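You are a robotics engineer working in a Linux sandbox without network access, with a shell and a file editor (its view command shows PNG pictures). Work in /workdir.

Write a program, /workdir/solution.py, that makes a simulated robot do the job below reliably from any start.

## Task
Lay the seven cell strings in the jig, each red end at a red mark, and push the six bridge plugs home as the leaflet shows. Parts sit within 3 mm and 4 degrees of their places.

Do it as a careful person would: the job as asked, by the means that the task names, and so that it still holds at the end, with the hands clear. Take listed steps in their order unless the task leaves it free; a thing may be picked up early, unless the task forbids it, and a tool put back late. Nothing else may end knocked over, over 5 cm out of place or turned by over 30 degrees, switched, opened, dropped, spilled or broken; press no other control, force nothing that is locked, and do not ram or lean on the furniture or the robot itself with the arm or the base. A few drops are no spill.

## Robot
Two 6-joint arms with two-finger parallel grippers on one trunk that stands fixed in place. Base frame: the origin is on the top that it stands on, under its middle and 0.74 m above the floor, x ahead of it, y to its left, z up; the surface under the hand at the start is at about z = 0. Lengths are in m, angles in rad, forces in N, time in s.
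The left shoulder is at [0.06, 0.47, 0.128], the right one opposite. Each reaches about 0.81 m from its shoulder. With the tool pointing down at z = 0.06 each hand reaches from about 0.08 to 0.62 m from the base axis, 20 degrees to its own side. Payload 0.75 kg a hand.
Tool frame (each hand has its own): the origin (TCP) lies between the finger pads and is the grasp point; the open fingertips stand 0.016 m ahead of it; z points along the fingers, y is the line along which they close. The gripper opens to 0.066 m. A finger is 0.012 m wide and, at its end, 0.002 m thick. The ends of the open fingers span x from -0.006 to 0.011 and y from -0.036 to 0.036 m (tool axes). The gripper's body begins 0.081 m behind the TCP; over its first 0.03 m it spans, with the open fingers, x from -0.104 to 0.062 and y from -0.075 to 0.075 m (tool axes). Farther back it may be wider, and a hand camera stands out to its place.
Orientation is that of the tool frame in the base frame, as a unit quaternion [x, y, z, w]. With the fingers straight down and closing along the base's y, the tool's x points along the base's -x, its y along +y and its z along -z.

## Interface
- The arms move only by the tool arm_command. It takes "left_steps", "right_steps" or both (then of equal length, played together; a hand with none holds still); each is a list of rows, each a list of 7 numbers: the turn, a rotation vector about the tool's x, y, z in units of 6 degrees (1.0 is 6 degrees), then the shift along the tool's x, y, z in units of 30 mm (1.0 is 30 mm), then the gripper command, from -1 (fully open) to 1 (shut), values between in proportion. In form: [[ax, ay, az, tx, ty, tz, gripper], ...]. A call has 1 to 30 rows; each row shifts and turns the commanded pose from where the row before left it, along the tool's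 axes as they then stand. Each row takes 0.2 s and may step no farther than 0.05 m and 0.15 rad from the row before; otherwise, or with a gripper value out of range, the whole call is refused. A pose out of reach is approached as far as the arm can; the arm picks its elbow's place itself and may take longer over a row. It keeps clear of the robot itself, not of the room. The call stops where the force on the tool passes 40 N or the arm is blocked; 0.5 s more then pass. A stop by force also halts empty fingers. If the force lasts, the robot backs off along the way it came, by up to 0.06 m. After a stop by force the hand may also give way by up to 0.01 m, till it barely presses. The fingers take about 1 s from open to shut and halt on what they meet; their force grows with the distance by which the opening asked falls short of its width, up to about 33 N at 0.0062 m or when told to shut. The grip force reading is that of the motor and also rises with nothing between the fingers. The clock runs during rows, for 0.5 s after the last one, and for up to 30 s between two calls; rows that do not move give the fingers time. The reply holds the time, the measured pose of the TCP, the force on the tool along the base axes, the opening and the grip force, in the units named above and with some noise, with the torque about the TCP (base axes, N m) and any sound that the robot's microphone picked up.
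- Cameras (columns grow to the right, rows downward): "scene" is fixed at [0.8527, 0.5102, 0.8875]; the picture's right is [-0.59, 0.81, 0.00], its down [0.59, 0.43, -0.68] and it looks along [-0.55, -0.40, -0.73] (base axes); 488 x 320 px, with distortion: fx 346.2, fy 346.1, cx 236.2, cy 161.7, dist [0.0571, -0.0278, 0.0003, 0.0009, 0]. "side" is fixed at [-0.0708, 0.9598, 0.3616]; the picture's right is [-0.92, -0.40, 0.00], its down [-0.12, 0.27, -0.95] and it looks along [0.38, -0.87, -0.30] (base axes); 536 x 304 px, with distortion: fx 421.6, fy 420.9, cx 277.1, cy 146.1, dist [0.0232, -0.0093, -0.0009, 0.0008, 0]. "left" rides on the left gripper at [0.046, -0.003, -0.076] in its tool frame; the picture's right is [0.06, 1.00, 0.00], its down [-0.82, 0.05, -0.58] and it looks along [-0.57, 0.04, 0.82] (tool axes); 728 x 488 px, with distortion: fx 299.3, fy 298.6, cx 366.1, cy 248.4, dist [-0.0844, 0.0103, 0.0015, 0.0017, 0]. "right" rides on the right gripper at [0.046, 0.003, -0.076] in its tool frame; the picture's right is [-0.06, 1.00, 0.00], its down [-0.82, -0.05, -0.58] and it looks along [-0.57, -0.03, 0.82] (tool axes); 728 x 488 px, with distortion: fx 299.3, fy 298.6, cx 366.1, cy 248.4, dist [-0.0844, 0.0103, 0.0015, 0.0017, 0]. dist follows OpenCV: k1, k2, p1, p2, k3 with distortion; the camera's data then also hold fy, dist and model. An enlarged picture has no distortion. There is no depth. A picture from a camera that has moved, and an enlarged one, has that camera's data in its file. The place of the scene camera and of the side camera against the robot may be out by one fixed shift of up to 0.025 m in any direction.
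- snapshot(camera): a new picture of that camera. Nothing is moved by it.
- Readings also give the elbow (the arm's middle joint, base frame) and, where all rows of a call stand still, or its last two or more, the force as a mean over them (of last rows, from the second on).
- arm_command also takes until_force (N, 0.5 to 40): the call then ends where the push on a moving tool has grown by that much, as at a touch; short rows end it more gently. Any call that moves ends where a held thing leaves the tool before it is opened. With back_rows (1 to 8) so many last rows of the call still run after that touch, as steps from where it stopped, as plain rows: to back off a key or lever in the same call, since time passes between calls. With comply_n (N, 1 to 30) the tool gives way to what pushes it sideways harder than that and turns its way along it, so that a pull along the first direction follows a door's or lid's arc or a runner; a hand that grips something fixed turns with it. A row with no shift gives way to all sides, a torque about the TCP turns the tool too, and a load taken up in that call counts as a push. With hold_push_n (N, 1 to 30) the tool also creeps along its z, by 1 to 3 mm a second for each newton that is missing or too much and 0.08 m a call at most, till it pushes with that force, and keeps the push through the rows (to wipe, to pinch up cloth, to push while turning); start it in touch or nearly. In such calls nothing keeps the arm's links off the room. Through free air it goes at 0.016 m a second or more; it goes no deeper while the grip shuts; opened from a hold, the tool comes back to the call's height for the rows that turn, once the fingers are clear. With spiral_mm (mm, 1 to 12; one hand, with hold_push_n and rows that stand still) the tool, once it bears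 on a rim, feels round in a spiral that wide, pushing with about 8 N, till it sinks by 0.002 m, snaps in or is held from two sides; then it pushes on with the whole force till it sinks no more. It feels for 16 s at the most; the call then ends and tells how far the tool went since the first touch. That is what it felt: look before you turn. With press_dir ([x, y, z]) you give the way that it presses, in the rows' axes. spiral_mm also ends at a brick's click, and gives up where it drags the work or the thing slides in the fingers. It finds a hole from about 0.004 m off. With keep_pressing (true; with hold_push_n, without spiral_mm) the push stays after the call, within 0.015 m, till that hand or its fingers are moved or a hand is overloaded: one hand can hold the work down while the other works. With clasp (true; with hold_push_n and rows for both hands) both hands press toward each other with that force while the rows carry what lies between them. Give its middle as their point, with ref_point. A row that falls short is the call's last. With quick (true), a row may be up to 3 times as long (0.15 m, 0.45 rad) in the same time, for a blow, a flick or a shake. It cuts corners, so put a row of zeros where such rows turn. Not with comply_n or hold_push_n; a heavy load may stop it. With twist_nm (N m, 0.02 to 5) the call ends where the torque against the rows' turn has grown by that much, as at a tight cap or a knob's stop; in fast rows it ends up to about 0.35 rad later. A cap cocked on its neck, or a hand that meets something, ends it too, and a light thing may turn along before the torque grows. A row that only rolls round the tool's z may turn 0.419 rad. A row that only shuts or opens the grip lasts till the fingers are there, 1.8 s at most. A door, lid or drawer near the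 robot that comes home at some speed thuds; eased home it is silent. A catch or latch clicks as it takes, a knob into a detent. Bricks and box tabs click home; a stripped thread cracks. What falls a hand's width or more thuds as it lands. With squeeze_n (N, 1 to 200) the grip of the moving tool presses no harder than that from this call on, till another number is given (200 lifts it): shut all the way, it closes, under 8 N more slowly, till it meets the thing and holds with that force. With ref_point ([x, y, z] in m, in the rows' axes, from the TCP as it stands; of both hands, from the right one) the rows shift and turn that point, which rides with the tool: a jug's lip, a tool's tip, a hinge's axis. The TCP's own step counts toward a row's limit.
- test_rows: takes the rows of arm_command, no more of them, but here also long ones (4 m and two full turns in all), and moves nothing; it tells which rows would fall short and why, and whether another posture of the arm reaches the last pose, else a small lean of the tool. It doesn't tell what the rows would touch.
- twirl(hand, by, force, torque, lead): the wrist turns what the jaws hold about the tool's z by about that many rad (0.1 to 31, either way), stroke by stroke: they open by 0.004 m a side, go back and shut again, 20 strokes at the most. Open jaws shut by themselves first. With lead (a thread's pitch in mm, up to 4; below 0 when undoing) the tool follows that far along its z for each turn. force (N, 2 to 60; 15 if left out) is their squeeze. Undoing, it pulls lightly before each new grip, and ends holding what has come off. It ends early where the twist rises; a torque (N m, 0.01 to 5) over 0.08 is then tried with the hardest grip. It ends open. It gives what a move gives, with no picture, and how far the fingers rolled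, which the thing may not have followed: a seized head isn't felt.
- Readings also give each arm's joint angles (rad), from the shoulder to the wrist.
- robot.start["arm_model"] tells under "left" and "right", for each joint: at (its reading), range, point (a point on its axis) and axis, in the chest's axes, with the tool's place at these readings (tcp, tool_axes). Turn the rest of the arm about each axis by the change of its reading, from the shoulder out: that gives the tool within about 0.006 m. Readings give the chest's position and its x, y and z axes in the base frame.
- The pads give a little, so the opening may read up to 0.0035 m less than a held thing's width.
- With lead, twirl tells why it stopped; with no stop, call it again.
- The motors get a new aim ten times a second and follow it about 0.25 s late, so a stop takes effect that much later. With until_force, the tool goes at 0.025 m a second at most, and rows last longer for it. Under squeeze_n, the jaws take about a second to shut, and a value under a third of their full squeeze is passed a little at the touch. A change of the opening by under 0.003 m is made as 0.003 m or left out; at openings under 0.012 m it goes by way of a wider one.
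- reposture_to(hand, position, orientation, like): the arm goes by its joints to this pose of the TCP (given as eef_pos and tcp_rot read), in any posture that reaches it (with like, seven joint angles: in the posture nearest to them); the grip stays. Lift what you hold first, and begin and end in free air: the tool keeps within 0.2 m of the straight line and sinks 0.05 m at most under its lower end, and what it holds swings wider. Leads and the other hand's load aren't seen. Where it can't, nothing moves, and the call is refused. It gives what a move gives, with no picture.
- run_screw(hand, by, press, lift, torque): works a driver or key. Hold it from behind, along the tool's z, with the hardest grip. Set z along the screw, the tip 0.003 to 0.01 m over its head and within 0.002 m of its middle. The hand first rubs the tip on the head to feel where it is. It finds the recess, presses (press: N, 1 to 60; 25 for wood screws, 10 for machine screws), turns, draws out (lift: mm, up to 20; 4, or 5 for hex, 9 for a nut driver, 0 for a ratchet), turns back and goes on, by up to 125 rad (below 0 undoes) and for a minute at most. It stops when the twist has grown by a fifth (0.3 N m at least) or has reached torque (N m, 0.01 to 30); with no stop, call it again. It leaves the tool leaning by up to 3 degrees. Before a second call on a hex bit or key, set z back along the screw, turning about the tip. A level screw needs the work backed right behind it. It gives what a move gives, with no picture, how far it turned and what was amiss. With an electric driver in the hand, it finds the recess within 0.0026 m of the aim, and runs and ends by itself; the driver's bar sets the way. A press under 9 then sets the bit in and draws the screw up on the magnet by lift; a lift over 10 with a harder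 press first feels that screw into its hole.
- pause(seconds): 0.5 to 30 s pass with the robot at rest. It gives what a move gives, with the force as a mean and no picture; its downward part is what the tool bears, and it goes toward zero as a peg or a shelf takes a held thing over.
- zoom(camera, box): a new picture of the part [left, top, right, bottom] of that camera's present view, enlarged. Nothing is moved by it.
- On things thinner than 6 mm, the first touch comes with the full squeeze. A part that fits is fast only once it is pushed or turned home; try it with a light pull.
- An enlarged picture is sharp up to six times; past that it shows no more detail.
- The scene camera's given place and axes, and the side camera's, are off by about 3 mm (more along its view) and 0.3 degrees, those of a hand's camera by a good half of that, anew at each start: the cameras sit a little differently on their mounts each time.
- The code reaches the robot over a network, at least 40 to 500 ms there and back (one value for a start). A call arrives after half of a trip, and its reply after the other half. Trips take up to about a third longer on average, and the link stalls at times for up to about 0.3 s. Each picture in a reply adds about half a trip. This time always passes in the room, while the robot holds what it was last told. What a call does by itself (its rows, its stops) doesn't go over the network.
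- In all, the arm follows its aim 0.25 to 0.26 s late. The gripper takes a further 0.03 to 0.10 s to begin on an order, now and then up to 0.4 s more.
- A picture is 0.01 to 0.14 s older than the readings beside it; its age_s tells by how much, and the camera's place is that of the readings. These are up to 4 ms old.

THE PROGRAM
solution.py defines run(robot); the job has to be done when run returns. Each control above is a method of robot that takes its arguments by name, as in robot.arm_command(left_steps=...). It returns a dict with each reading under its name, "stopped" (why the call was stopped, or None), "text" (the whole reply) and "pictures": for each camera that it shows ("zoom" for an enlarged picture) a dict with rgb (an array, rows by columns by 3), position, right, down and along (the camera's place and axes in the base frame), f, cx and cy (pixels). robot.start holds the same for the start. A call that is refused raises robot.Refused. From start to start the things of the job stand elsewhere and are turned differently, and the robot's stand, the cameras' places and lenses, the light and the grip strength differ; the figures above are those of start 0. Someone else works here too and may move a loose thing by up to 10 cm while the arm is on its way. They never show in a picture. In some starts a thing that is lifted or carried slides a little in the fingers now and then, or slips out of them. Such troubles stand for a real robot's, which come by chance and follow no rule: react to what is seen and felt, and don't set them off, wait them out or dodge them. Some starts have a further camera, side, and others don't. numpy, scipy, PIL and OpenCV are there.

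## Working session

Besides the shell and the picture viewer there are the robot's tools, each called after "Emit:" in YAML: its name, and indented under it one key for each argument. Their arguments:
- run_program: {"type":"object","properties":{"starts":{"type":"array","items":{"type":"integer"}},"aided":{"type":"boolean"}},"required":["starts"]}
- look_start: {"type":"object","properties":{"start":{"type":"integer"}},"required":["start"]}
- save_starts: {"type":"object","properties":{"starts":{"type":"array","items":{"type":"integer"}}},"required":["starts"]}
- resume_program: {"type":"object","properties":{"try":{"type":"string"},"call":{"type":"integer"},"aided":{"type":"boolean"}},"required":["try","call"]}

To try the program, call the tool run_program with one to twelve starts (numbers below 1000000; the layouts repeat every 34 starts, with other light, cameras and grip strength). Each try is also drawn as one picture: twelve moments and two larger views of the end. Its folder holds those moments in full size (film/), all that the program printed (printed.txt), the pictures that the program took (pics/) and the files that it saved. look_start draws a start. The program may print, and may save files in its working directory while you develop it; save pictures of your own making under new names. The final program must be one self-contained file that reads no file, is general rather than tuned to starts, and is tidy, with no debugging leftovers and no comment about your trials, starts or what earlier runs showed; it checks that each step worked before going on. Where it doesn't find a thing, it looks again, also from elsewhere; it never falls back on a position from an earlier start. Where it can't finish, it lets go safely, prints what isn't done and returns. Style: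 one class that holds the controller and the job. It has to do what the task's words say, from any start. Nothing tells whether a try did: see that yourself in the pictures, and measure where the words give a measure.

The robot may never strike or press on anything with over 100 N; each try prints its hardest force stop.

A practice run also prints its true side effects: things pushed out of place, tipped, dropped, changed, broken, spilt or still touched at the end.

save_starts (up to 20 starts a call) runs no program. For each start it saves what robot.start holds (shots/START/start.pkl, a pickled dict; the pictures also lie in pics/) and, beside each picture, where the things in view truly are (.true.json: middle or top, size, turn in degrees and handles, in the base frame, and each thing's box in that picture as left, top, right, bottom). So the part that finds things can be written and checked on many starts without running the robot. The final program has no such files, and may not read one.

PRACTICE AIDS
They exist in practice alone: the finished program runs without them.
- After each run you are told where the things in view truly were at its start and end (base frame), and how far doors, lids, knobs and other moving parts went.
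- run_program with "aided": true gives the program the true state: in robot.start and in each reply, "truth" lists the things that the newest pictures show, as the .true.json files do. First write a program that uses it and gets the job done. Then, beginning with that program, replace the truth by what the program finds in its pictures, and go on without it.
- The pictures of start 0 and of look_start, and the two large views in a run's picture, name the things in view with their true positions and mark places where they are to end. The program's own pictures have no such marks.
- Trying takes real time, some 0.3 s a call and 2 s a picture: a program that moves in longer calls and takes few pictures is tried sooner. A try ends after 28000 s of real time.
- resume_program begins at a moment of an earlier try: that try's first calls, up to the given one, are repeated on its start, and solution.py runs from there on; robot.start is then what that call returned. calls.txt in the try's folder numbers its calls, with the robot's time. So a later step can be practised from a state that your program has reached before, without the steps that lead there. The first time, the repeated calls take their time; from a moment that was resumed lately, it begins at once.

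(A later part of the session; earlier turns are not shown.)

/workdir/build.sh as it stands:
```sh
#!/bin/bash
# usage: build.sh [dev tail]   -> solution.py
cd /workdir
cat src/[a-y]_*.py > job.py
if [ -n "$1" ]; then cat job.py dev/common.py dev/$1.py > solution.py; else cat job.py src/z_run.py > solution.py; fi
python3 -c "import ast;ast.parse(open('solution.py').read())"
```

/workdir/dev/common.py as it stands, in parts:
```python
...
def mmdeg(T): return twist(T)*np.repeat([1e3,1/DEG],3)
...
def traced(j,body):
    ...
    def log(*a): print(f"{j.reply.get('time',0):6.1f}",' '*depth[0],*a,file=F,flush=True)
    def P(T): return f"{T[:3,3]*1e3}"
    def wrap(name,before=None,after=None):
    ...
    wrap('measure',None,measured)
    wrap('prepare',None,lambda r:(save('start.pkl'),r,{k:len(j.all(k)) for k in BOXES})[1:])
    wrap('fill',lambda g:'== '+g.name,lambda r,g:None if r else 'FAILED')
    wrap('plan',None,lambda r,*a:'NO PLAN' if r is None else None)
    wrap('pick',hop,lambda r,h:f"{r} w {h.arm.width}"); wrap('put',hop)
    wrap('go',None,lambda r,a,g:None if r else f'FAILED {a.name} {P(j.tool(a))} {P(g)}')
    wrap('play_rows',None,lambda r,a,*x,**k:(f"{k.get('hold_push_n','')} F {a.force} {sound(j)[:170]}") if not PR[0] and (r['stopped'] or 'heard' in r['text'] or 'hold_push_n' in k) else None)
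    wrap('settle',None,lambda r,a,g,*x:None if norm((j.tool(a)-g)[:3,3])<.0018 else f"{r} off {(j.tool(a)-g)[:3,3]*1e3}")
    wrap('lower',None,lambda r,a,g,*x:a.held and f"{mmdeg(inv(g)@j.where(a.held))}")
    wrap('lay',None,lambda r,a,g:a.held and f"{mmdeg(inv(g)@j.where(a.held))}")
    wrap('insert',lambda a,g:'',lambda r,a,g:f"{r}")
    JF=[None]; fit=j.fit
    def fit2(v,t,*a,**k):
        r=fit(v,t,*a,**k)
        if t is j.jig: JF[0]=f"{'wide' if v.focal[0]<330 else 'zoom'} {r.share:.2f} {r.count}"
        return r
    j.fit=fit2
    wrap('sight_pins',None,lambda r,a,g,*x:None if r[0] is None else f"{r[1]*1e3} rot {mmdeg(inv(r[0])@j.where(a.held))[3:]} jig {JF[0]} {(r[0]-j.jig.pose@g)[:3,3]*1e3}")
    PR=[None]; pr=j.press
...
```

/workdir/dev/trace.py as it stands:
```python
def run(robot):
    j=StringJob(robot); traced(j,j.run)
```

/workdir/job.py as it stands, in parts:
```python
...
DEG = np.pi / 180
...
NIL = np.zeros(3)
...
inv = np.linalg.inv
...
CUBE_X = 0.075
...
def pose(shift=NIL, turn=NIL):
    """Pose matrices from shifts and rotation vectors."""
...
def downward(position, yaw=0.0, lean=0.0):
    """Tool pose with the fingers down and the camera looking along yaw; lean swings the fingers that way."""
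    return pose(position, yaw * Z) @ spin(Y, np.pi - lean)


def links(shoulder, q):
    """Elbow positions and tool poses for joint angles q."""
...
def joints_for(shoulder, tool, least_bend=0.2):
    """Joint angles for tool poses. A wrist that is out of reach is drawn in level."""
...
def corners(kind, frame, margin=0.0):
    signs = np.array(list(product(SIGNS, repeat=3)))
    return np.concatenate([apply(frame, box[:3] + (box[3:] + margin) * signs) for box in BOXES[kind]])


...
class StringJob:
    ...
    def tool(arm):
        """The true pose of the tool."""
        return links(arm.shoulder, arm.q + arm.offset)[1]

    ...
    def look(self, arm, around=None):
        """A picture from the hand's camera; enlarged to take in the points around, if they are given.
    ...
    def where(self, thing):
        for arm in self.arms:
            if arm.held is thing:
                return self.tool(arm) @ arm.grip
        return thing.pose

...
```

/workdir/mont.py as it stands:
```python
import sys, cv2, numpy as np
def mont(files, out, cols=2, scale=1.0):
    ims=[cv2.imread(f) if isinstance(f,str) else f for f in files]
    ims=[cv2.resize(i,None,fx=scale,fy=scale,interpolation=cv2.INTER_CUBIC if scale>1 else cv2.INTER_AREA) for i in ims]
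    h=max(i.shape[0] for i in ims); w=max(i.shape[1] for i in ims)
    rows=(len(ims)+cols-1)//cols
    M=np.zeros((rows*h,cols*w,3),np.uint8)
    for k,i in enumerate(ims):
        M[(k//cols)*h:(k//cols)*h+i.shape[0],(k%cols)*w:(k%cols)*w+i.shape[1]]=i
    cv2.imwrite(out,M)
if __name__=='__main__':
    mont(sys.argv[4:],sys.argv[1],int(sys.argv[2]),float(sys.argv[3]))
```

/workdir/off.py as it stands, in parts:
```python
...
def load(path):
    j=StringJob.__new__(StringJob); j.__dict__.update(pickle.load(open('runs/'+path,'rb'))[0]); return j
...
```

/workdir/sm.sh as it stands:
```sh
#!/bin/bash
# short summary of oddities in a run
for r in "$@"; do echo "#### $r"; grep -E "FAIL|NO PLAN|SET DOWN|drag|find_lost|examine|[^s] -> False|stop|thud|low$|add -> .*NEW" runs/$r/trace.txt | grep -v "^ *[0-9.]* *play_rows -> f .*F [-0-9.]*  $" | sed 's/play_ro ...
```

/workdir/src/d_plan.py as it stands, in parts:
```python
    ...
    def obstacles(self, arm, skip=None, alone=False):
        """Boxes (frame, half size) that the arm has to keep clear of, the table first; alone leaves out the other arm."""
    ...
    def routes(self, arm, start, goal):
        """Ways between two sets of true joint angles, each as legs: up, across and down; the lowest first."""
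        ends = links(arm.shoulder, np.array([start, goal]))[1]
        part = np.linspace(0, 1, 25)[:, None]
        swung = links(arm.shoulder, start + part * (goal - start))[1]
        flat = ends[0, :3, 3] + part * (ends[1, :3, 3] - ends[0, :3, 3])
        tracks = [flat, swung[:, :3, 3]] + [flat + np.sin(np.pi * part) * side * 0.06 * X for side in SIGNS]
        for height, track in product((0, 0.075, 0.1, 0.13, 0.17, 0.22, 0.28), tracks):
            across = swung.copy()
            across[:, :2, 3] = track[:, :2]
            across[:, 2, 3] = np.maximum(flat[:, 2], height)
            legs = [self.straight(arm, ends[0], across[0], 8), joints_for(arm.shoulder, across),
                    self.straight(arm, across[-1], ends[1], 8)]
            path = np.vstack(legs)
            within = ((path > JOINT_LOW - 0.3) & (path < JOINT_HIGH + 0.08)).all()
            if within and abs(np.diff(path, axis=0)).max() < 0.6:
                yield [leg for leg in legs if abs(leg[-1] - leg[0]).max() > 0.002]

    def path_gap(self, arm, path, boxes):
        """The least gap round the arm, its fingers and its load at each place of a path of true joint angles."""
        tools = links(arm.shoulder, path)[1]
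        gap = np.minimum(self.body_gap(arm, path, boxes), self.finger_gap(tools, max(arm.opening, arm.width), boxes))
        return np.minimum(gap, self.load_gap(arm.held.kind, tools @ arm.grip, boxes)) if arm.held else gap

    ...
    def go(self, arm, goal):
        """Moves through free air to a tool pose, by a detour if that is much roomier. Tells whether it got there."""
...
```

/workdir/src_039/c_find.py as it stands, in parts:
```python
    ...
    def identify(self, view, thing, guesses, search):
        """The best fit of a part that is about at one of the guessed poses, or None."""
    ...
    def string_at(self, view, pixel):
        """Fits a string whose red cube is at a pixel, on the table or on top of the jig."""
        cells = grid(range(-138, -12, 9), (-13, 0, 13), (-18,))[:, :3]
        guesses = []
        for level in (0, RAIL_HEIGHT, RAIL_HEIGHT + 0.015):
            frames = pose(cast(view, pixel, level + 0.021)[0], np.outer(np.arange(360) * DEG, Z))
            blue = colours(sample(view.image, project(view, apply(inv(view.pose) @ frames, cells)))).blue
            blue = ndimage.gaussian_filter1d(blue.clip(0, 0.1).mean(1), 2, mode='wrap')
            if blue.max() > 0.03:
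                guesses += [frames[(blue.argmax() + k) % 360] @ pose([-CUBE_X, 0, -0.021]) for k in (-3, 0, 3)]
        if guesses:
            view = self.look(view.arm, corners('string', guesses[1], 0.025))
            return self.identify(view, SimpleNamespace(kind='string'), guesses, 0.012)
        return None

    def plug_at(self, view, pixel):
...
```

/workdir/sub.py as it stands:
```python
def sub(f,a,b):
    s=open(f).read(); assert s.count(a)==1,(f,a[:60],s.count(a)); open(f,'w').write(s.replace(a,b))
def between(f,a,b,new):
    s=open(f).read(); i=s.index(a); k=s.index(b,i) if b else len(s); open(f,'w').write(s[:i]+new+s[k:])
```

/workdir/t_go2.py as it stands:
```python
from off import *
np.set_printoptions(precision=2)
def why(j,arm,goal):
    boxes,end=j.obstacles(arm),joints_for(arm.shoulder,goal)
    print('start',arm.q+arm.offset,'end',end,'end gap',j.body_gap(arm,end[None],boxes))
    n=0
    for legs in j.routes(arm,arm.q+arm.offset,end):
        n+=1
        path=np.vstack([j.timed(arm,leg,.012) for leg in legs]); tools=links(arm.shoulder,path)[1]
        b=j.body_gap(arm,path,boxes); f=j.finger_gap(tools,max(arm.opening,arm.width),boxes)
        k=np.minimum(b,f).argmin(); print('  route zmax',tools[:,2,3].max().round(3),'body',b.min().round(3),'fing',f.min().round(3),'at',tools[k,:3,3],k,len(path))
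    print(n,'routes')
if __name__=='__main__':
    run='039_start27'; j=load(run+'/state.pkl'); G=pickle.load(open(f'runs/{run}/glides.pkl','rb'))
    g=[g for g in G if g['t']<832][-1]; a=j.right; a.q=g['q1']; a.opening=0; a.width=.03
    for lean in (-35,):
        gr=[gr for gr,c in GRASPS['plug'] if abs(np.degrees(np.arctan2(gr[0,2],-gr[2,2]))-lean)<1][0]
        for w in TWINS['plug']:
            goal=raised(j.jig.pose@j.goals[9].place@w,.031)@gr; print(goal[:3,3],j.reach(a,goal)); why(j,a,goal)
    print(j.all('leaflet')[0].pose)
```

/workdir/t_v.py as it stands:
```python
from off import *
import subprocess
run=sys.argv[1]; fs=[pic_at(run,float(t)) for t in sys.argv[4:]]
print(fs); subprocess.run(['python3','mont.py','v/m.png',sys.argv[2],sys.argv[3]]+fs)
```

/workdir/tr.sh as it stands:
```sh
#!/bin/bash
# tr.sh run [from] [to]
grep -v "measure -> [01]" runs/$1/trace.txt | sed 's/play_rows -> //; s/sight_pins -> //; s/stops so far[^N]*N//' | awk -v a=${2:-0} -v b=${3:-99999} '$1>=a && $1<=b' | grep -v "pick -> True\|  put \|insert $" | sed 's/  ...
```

```bash
cd /workdir && ./tr.sh 039_start25 400 760 | cut -c1-140 | head -70; python3 - <<'E'
import re
calls=[l.split() for l in open('/workdir/runs/039_start25/calls.txt')]
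print([c[1] for c in calls if c[-1]=='snapshot' and 420<float(c[1])<1000])
E
```

```text
 432.6 settle -> False off [-10.6 16.6 -0.4]
 432.6 lower -> [-10.6 14.7 7.1 0.7 -0.2 1.7]
 432.6 lay -> [-11.9 14.7 9.1 0.7 1. 1.7]
 450.4 settle -> False off [-7.8 15.3 3.3]
 450.4 lower -> [-8. 14.3 11. 1.3 -0.1 1.2]
 450.4 lay -> [-9.2 14.3 12.9 1.3 1.1 1.2]
 468.6 settle -> False off [-4.9 14.5 4.5]
 468.6 lower -> [-4.8 13.7 11.4 1.3 -0.8 1.1]
 468.6 lay -> [-6. 13.7 13.2 1.3 0.4 1.1]
 486.7 settle -> False off [-3.1 11.5 9.1]
 486.7 lower -> [-3. 11.2 15.7 1.5 -1. 0.7]
 486.7 lay -> [-4.2 11.2 17.5 1.5 0.2 0.7]
 518.9 lower -> [ 2. 0.4 2.1 0. -0.3 -0.1]
 525.4 pick right [ 317. -304.6 2.1] > [ 357.4 -138.7 18.4] lean 0 cost 0.17 the string of lane 2
 542.2 settle -> True off [-0.7 0.5 1.7]
 565.1 settle -> False off [ 3.5 4.7 12.9]
 565.1 lower -> [ 4.5 5.9 22.5 1.7 -1.3 0.5]
 565.1 lay -> [ 5.5 5.9 24.3 1.7 -2.5 0.5]
 583.7 settle -> False off [ 4.8 6.8 16.6]
 583.7 lower -> [ 5.8 7.4 26.5 2.5 -1.6 -0.2]
 583.7 lay -> [ 6.7 7.4 28.4 2.5 -2.8 -0.1]
 598.1 lower -> [ 0.5 1.3 1.1 0.2 -0.1 -0. ]
 604.5 pick right [ 315.5 -303.7 1.1] > [ 357.4 -138.7 18.4] lean 12 cost 0.50 the string of lane 2
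 625.0 settle -> True off [-0.3 -1.2 -1.5]
 646.6 settle -> False off [ 3.7 2.5 12.3]
 646.6 lower -> [ 3.8 2.2 18.7 0.8 -1.5 0.5]
 646.6 lay -> [ 2.7 2.2 20.4 0.8 -0.3 0.5]
 658.6 lower -> [ 2.2 0.3 1.6 0.2 -0.2 0.1]
 665.1 pick right [ 317.2 -304.7 1.6] > [ 357.4 -138.7 18.4] lean -12 cost 0.50 the string of lane 2
 704.5 settle -> False off [ 2.8 4.8 13. ]
 704.5 lower -> [ 3.9 5.9 22.9 1.8 -1.6 0.3]
 704.5 lay -> [ 4.9 5.9 24.7 1.8 -2.8 0.3]
 721.5 settle -> False off [ 2.2 4.7 12.9]
 721.5 lower -> [ 3.1 5.5 22.6 1.6 -1.4 0.1]
 721.5 lay -> [ 4.1 5.5 24.4 1.6 -2.6 0.1]
 738.4 settle -> False off [ 2. 4.9 12.7]
 738.4 lower -> [ 2.8 5.5 22. 1.8 -1. -0. ]
 738.4 lay -> [ 3.8 5.5 23.8 1.8 -2.2 -0. ]
 755.4 settle -> False off [ 3.2 5.7 12.8]
 755.4 lower -> [ 4.2 6.5 22.6 2. -1.6 0.1]
 755.4 lay -> [ 5.2 6.5 24.5 2. -2.8 0.1]
['534.0', '613.3', '673.7', '791.0', '834.9', '843.2', '846.4', '889.4', '954.1', '959.4', '967.0', '973.7', '976.8', '984.7', '993.3']
```

```bash
cd /workdir && python3 t_v.py 039_start25 3 0.7 791 834.9 843.2 846.4 889.4 954.1
```

```text
['runs/039_start25/pics/454_right.png', 'runs/039_start25/pics/478_right.png', 'runs/039_start25/pics/483_left.png', 'runs/039_start25/pics/486_left.png', 'runs/039_start25/pics/510_left.png', 'runs/039_start25/pics/547_right.png']
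```

View /workdir/v/m.png

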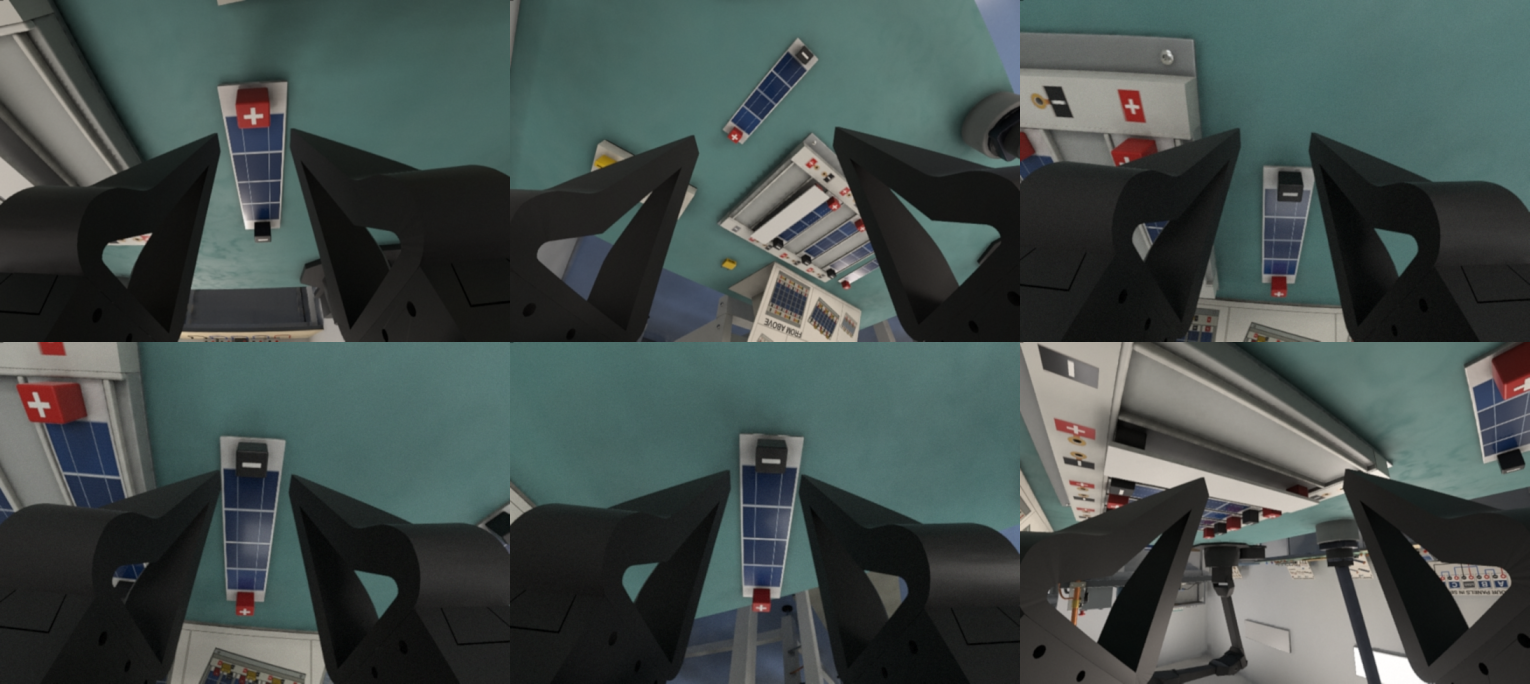

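```bash
cd /workdir && cat > ed.py <<'E'
from sub import *
sub('src/d_plan.py','(0, 0.075, 0.1, 0.13, 0.17, 0.22, 0.28)','(0, 0.075, 0.093, 0.11, 0.135, 0.17, 0.22, 0.28)')
sub('src/c_find.py','''        if guesses:
            view = self.look(view.arm, corners('string', guesses[1], 0.025))
            return self.identify(view, SimpleNamespace(kind='string'), guesses, 0.012)
        return None
''','''        if not guesses:
            return None
        view, string = self.look(view.arm, corners('string', guesses[1], 0.025)), SimpleNamespace(kind='string')
        askew = [guess @ cube @ pose(NIL, np.array([roll, pitch, 0]) * DEG) @ inv(cube)
                 for guess, roll, pitch in product(guesses, (-20, 0, 20), (-8, 0, 8)) if roll or pitch]
        return self.identify(view, string, guesses, 0.012) or self.identify(view, string, askew, 0.012)
''')
sub('src/c_find.py','''        guesses = []
        for level in (0, RAIL''','''        cube, guesses = pose([CUBE_X, 0, 0.021]), []
        for level in (0, RAIL''')
sub('src/c_find.py','''frames[(blue.argmax() + k) % 360] @ pose([-CUBE_X, 0, -0.021]) for k''','''frames[(blue.argmax() + k) % 360] @ inv(cube) for k''')
sub('src/c_find.py','''"""Fits a string whose red cube is at a pixel, on the table or on top of the jig."""''','''"""Fits a string whose red cube is at a pixel, on the table or on top of the jig, flat or else askew."""''')
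sub('dev/trace.py','''    wrap('lower',None,lambda r,a,g,*x:a.held and f"{mmdeg(inv(g)@j.where(a.held))}")
''','''    wrap('rest',None,lambda r,a,g,*x:a.held and f"{r} {mmdeg(inv(g)@j.where(a.held))}")
    BR=[]; br=j.best_route
    def br2(*a):
        r=br(*a); BR.append((r[0],len(r[1]))); return r
    j.best_route=br2; go0=j.go
    def go2(a,g):
        BR.clear(); p=P(j.tool(a)); r=go0(a,g)
        if len(BR)>1: log('detour',a.name,p,P(g),a.held and a.held.kind,' '.join(f'{c*1e3:.1f}' for c,n in BR))
        return r
    j.go=go2
''')
sub('dev/trace.py','''wrap('lay',None,lambda r,a,g:a.held and f"{mmdeg''','''wrap('lay',None,lambda r,a,g:a.held and f"{r} {mmdeg''')
sub('sm.sh','FAIL|NO PLAN','FAIL|detour|NO PLAN')
E
python3 ed.py && ./build.sh trace && python3 t_go.py 2>&1 | tail -12 && cat > t_go4.py <<'E'
from t_go2 import *
import time
run='039_start25'; j=load(run+'/state.pkl'); a=j.left
def travel(arm,legs,pace=.03):
    for leg in legs:
        T=links(arm.shoulder,leg)[1]; print(T[[0,len(T)//2,-1],:3,3].ravel()*1e3, j.path_gap(arm,leg,j.obstacles(arm)).min())
    return True
j.travel=travel
for lean in (20,41):
    a.q=joints_for(a.shoulder,downward([.7085,.4905,.092],-.8,lean*DEG))-a.offset; t=time.time(); print(j.go(a,downward([0.457,0.063,0.094])),time.time()-t)
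E
python3 t_go4.py
```

```text
Traceback (most recent call last):
  File "/workdir/ed.py", line 19, in <module>
    sub('dev/trace.py','''    wrap('lower',None,lambda r,a,g,*x:a.held and f"{mmdeg(inv(g)@j.where(a.held))}")
    ~~~^^^^^^^^^^^^^^^^^^^^^^^^^^^^^^^^^^^^^^^^^^^^^^^^^^^^^^^^^^^^^^^^^^^^^^^^^^^^^^^^^^^^^^^^^^^^^^^^^^^^^^^
  File "/workdir/sub.py", line 2, in sub
    s=open(f).read(); assert s.count(a)==1,(f,a[:60],s.count(a)); open(f,'w').write(s.replace(a,b))
                             ^^^^^^^^^^^^^
AssertionError: ('dev/trace.py', '    wrap(\'lower\',None,lambda r,a,g,*x:a.held and f"{mmdeg(in', 0)
python3.13: can't open file '/workdir/t_go4.py': [Errno 2] No such file or directory
```

```bash
cd /workdir && grep -n "wrap('lower'\|wrap('lay'" dev/trace.py; cat > ed.py <<'E'
from sub import *
between('dev/trace.py',"    wrap('lower'","    wrap('insert'",'''    wrap('rest',None,lambda r,a,g,*x:a.held and f"{r} {mmdeg(inv(g)@j.where(a.held))}")
    wrap('lay',None,lambda r,a,g:a.held and f"{r} {mmdeg(inv(g)@j.where(a.held))}")
    BR=[]; br=j.best_route
    def br2(*a):
        r=br(*a); BR.append((r[0],len(r[1]))); return r
    j.best_route=br2; go0=j.go
    def go2(a,g):
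        BR.clear(); p=P(j.tool(a)); r=go0(a,g)
        if len(BR)>1: log('detour',a.name,p,P(g),a.held and a.held.kind,' '.join(f'{c*1e3:.1f}' for c,n in BR))
        return r
    j.go=go2
''')
sub('sm.sh','FAIL|NO PLAN','FAIL|detour|NO PLAN')
E
python3 ed.py && ./build.sh trace && python3 t_go.py 2>&1 | tail -12; cat > t_go4.py <<'E'
from t_go2 import *
import time
run='039_start25'; j=load(run+'/state.pkl'); a=j.left
def travel(arm,legs,pace=.03):
    for leg in legs:
        T=links(arm.shoulder,leg)[1]; print(T[[0,len(T)//2,-1],:3,3].ravel()*1e3, j.path_gap(arm,leg,j.obstacles(arm)).min())
    return True
j.travel=travel
for lean in (20,41):
    a.q=joints_for(a.shoulder,downward([.7085,.4905,.092],-.8,lean*DEG))-a.offset; t=time.time(); print(j.go(a,downward([0.457,0.063,0.094])),time.time()-t)
E
python3 t_go4.py
```

```text
[690.25 488.39  92.   420.12 344.19 121.   270.   200.   150.  ] 0.010817459760078781
[270.  200.  150.  363.5 131.5 122.  457.   63.   94. ] 0.03
True 0.29202914237976074
[708.5  490.5   92.   708.5  490.5  136.57 708.5  490.5  170.  ] 0.03
[708.5  490.5  170.   429.25 345.25 170.   270.   200.   170.  ] 0.03
[270.   200.   170.   270.   200.   158.57 270.   200.   150.  ] 0.03
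[270.  200.  150.  363.5 131.5 122.  457.   63.   94. ] 0.03
True 0.584043025970459Traceback (most recent call last):
  File "/workdir/ed.py", line 2, in <module>
    between('dev/trace.py',"    wrap('lower'","    wrap('insert'",'''    wrap('rest',None,lambda r,a,g,*x:a.held and f"{r} {mmdeg(inv(g)@j.where(a.held))}")
    ~~~~~~~^^^^^^^^^^^^^^^^^^^^^^^^^^^^^^^^^^^^^^^^^^^^^^^^^^^^^^^^^^^^^^^^^^^^^^^^^^^^^^^^^^^^^^^^^^^^^^^^^^^^^^^^^^^^^^^^^^^^^^^^^^^^^^^^^^^^^^^^^^^^^^^^^
        wrap('lay',None,lambda r,a,g:a.held and f"{r} {mmdeg(inv(g)@j.where(a.held))}")
        ^^^^^^^^^^^^^^^^^^^^^^^^^^^^^^^^^^^^^^^^^^^^^^^^^^^^^^^^^^^^^^^^^^^^^^^^^^^^^^^
    ...<8 lines>...
        j.go=go2
        ^^^^^^^^
    ''')
    ^^^^
  File "/workdir/sub.py", line 4, in between
    s=open(f).read(); i=s.index(a); k=s.index(b,i) if b else len(s); open(f,'w').write(s[:i]+new+s[k:])
                        ~~~~~~~^^^
ValueError: substring not found
```

```bash
cd /workdir && grep -n "rest\|lower\|'lay'\|insert" dev/trace.py; git status 2>/dev/null | head -3; grep -c askew src/c_find.py; grep -n "0.093" src/d_plan.py; diff src_039/e_work.py src/e_work.py | head -20
```

```text
3
77:        for height, track in product((0, 0.075, 0.093, 0.11, 0.135, 0.17, 0.22, 0.28), tracks):
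91c91
<             there = self.lower(arm, target)
---
>             there = self.rest(arm, target)
97a98
>             self.observe(arm)
104,112c105,114
<     def lower(self, arm, target, height=0.005, points=NIL):
<         """Lines the held part up over a pose and lowers it until it bears lightly. Tells whether it got there."""
<         for _ in range(3):
<             if not (self.settle(arm, raised(target, height) @ inv(arm.grip), 0.0007, 6, apply(arm.grip, points))
<                     and arm.held and self.shift(arm, (target - self.where(arm.held))[2, 3] * Z - 0.0007 * Z, 0.004)):
<                 return False
<             if arm.held and norm((self.where(arm.held) - target)[:3, 3]) < 0.003:
<                 return True
<         return False
---
>     def lower(self, arm, target):
>         """Lowers the held part until it bears lightly at the height of a pose. Gives how far it is from that pose."""
>         if arm.held and self.shift(arm, ((target - self.where(arm.held))[2, 3] - 0.0007) * Z, 0.004) and arm.held:
```

```bash
cd /workdir && sed -i 's#dev/trace.py#dev/common.py#' ed.py && python3 ed.py && ./build.sh trace && python3 t_go.py 2>&1 | tail -12;  python3 t_go4.py
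```

```text
  tcp [ 364.2 -260.6   93. ] far [ 218.7 -202.1   71. ] gap 30.0
  tcp [ 376.  -234.9   93.1] far [ 226.2 -188.4   71. ] gap 30.0
  tcp [ 388.7 -209.6   93. ] far [ 235.6 -175.2   70.9] gap 30.0
  tcp [ 402.4 -184.8   93.1] far [ 247.2 -162.5   70.9] gap 30.0
  tcp [ 416.3 -160.6   93.1] far [ 259.9 -150.2   70.9] gap 30.0
  tcp [ 426.2 -143.8   93.1] far [ 269.4 -141.7   70.9] gap 30.0
  tcp [ 429.2 -138.5   93. ] far [ 272.4 -139.    70.8] gap 30.0
leg 4
  tcp [ 429.2 -138.5   89.2] far [ 272.4 -139.    67. ] gap 30.0
  tcp [ 429.2 -138.5   77.8] far [ 272.4 -139.    55.6] gap 23.2
  tcp [ 429.2 -138.5   66.4] far [ 272.4 -139.    44.2] gap 17.0
  tcp [ 429.2 -138.5   62.6] far [ 272.4 -139.    40.4] gap 16.1
[690.25 488.39  92.   420.12 344.19 121.   270.   200.   150.  ] 0.010817459760078781
[270.  200.  150.  363.5 131.5 122.  457.   63.   94. ] 0.03
True 0.2839243412017822
[708.5  490.5   92.   708.5  490.5  116.57 708.5  490.5  135.  ] 0.03
[708.5  490.5  135.   429.25 345.25 135.   270.   200.   150.  ] 0.025165367578403902
[270.  200.  150.  363.5 131.5 122.  457.   63.   94. ] 0.03
True 0.5806586742401123
```

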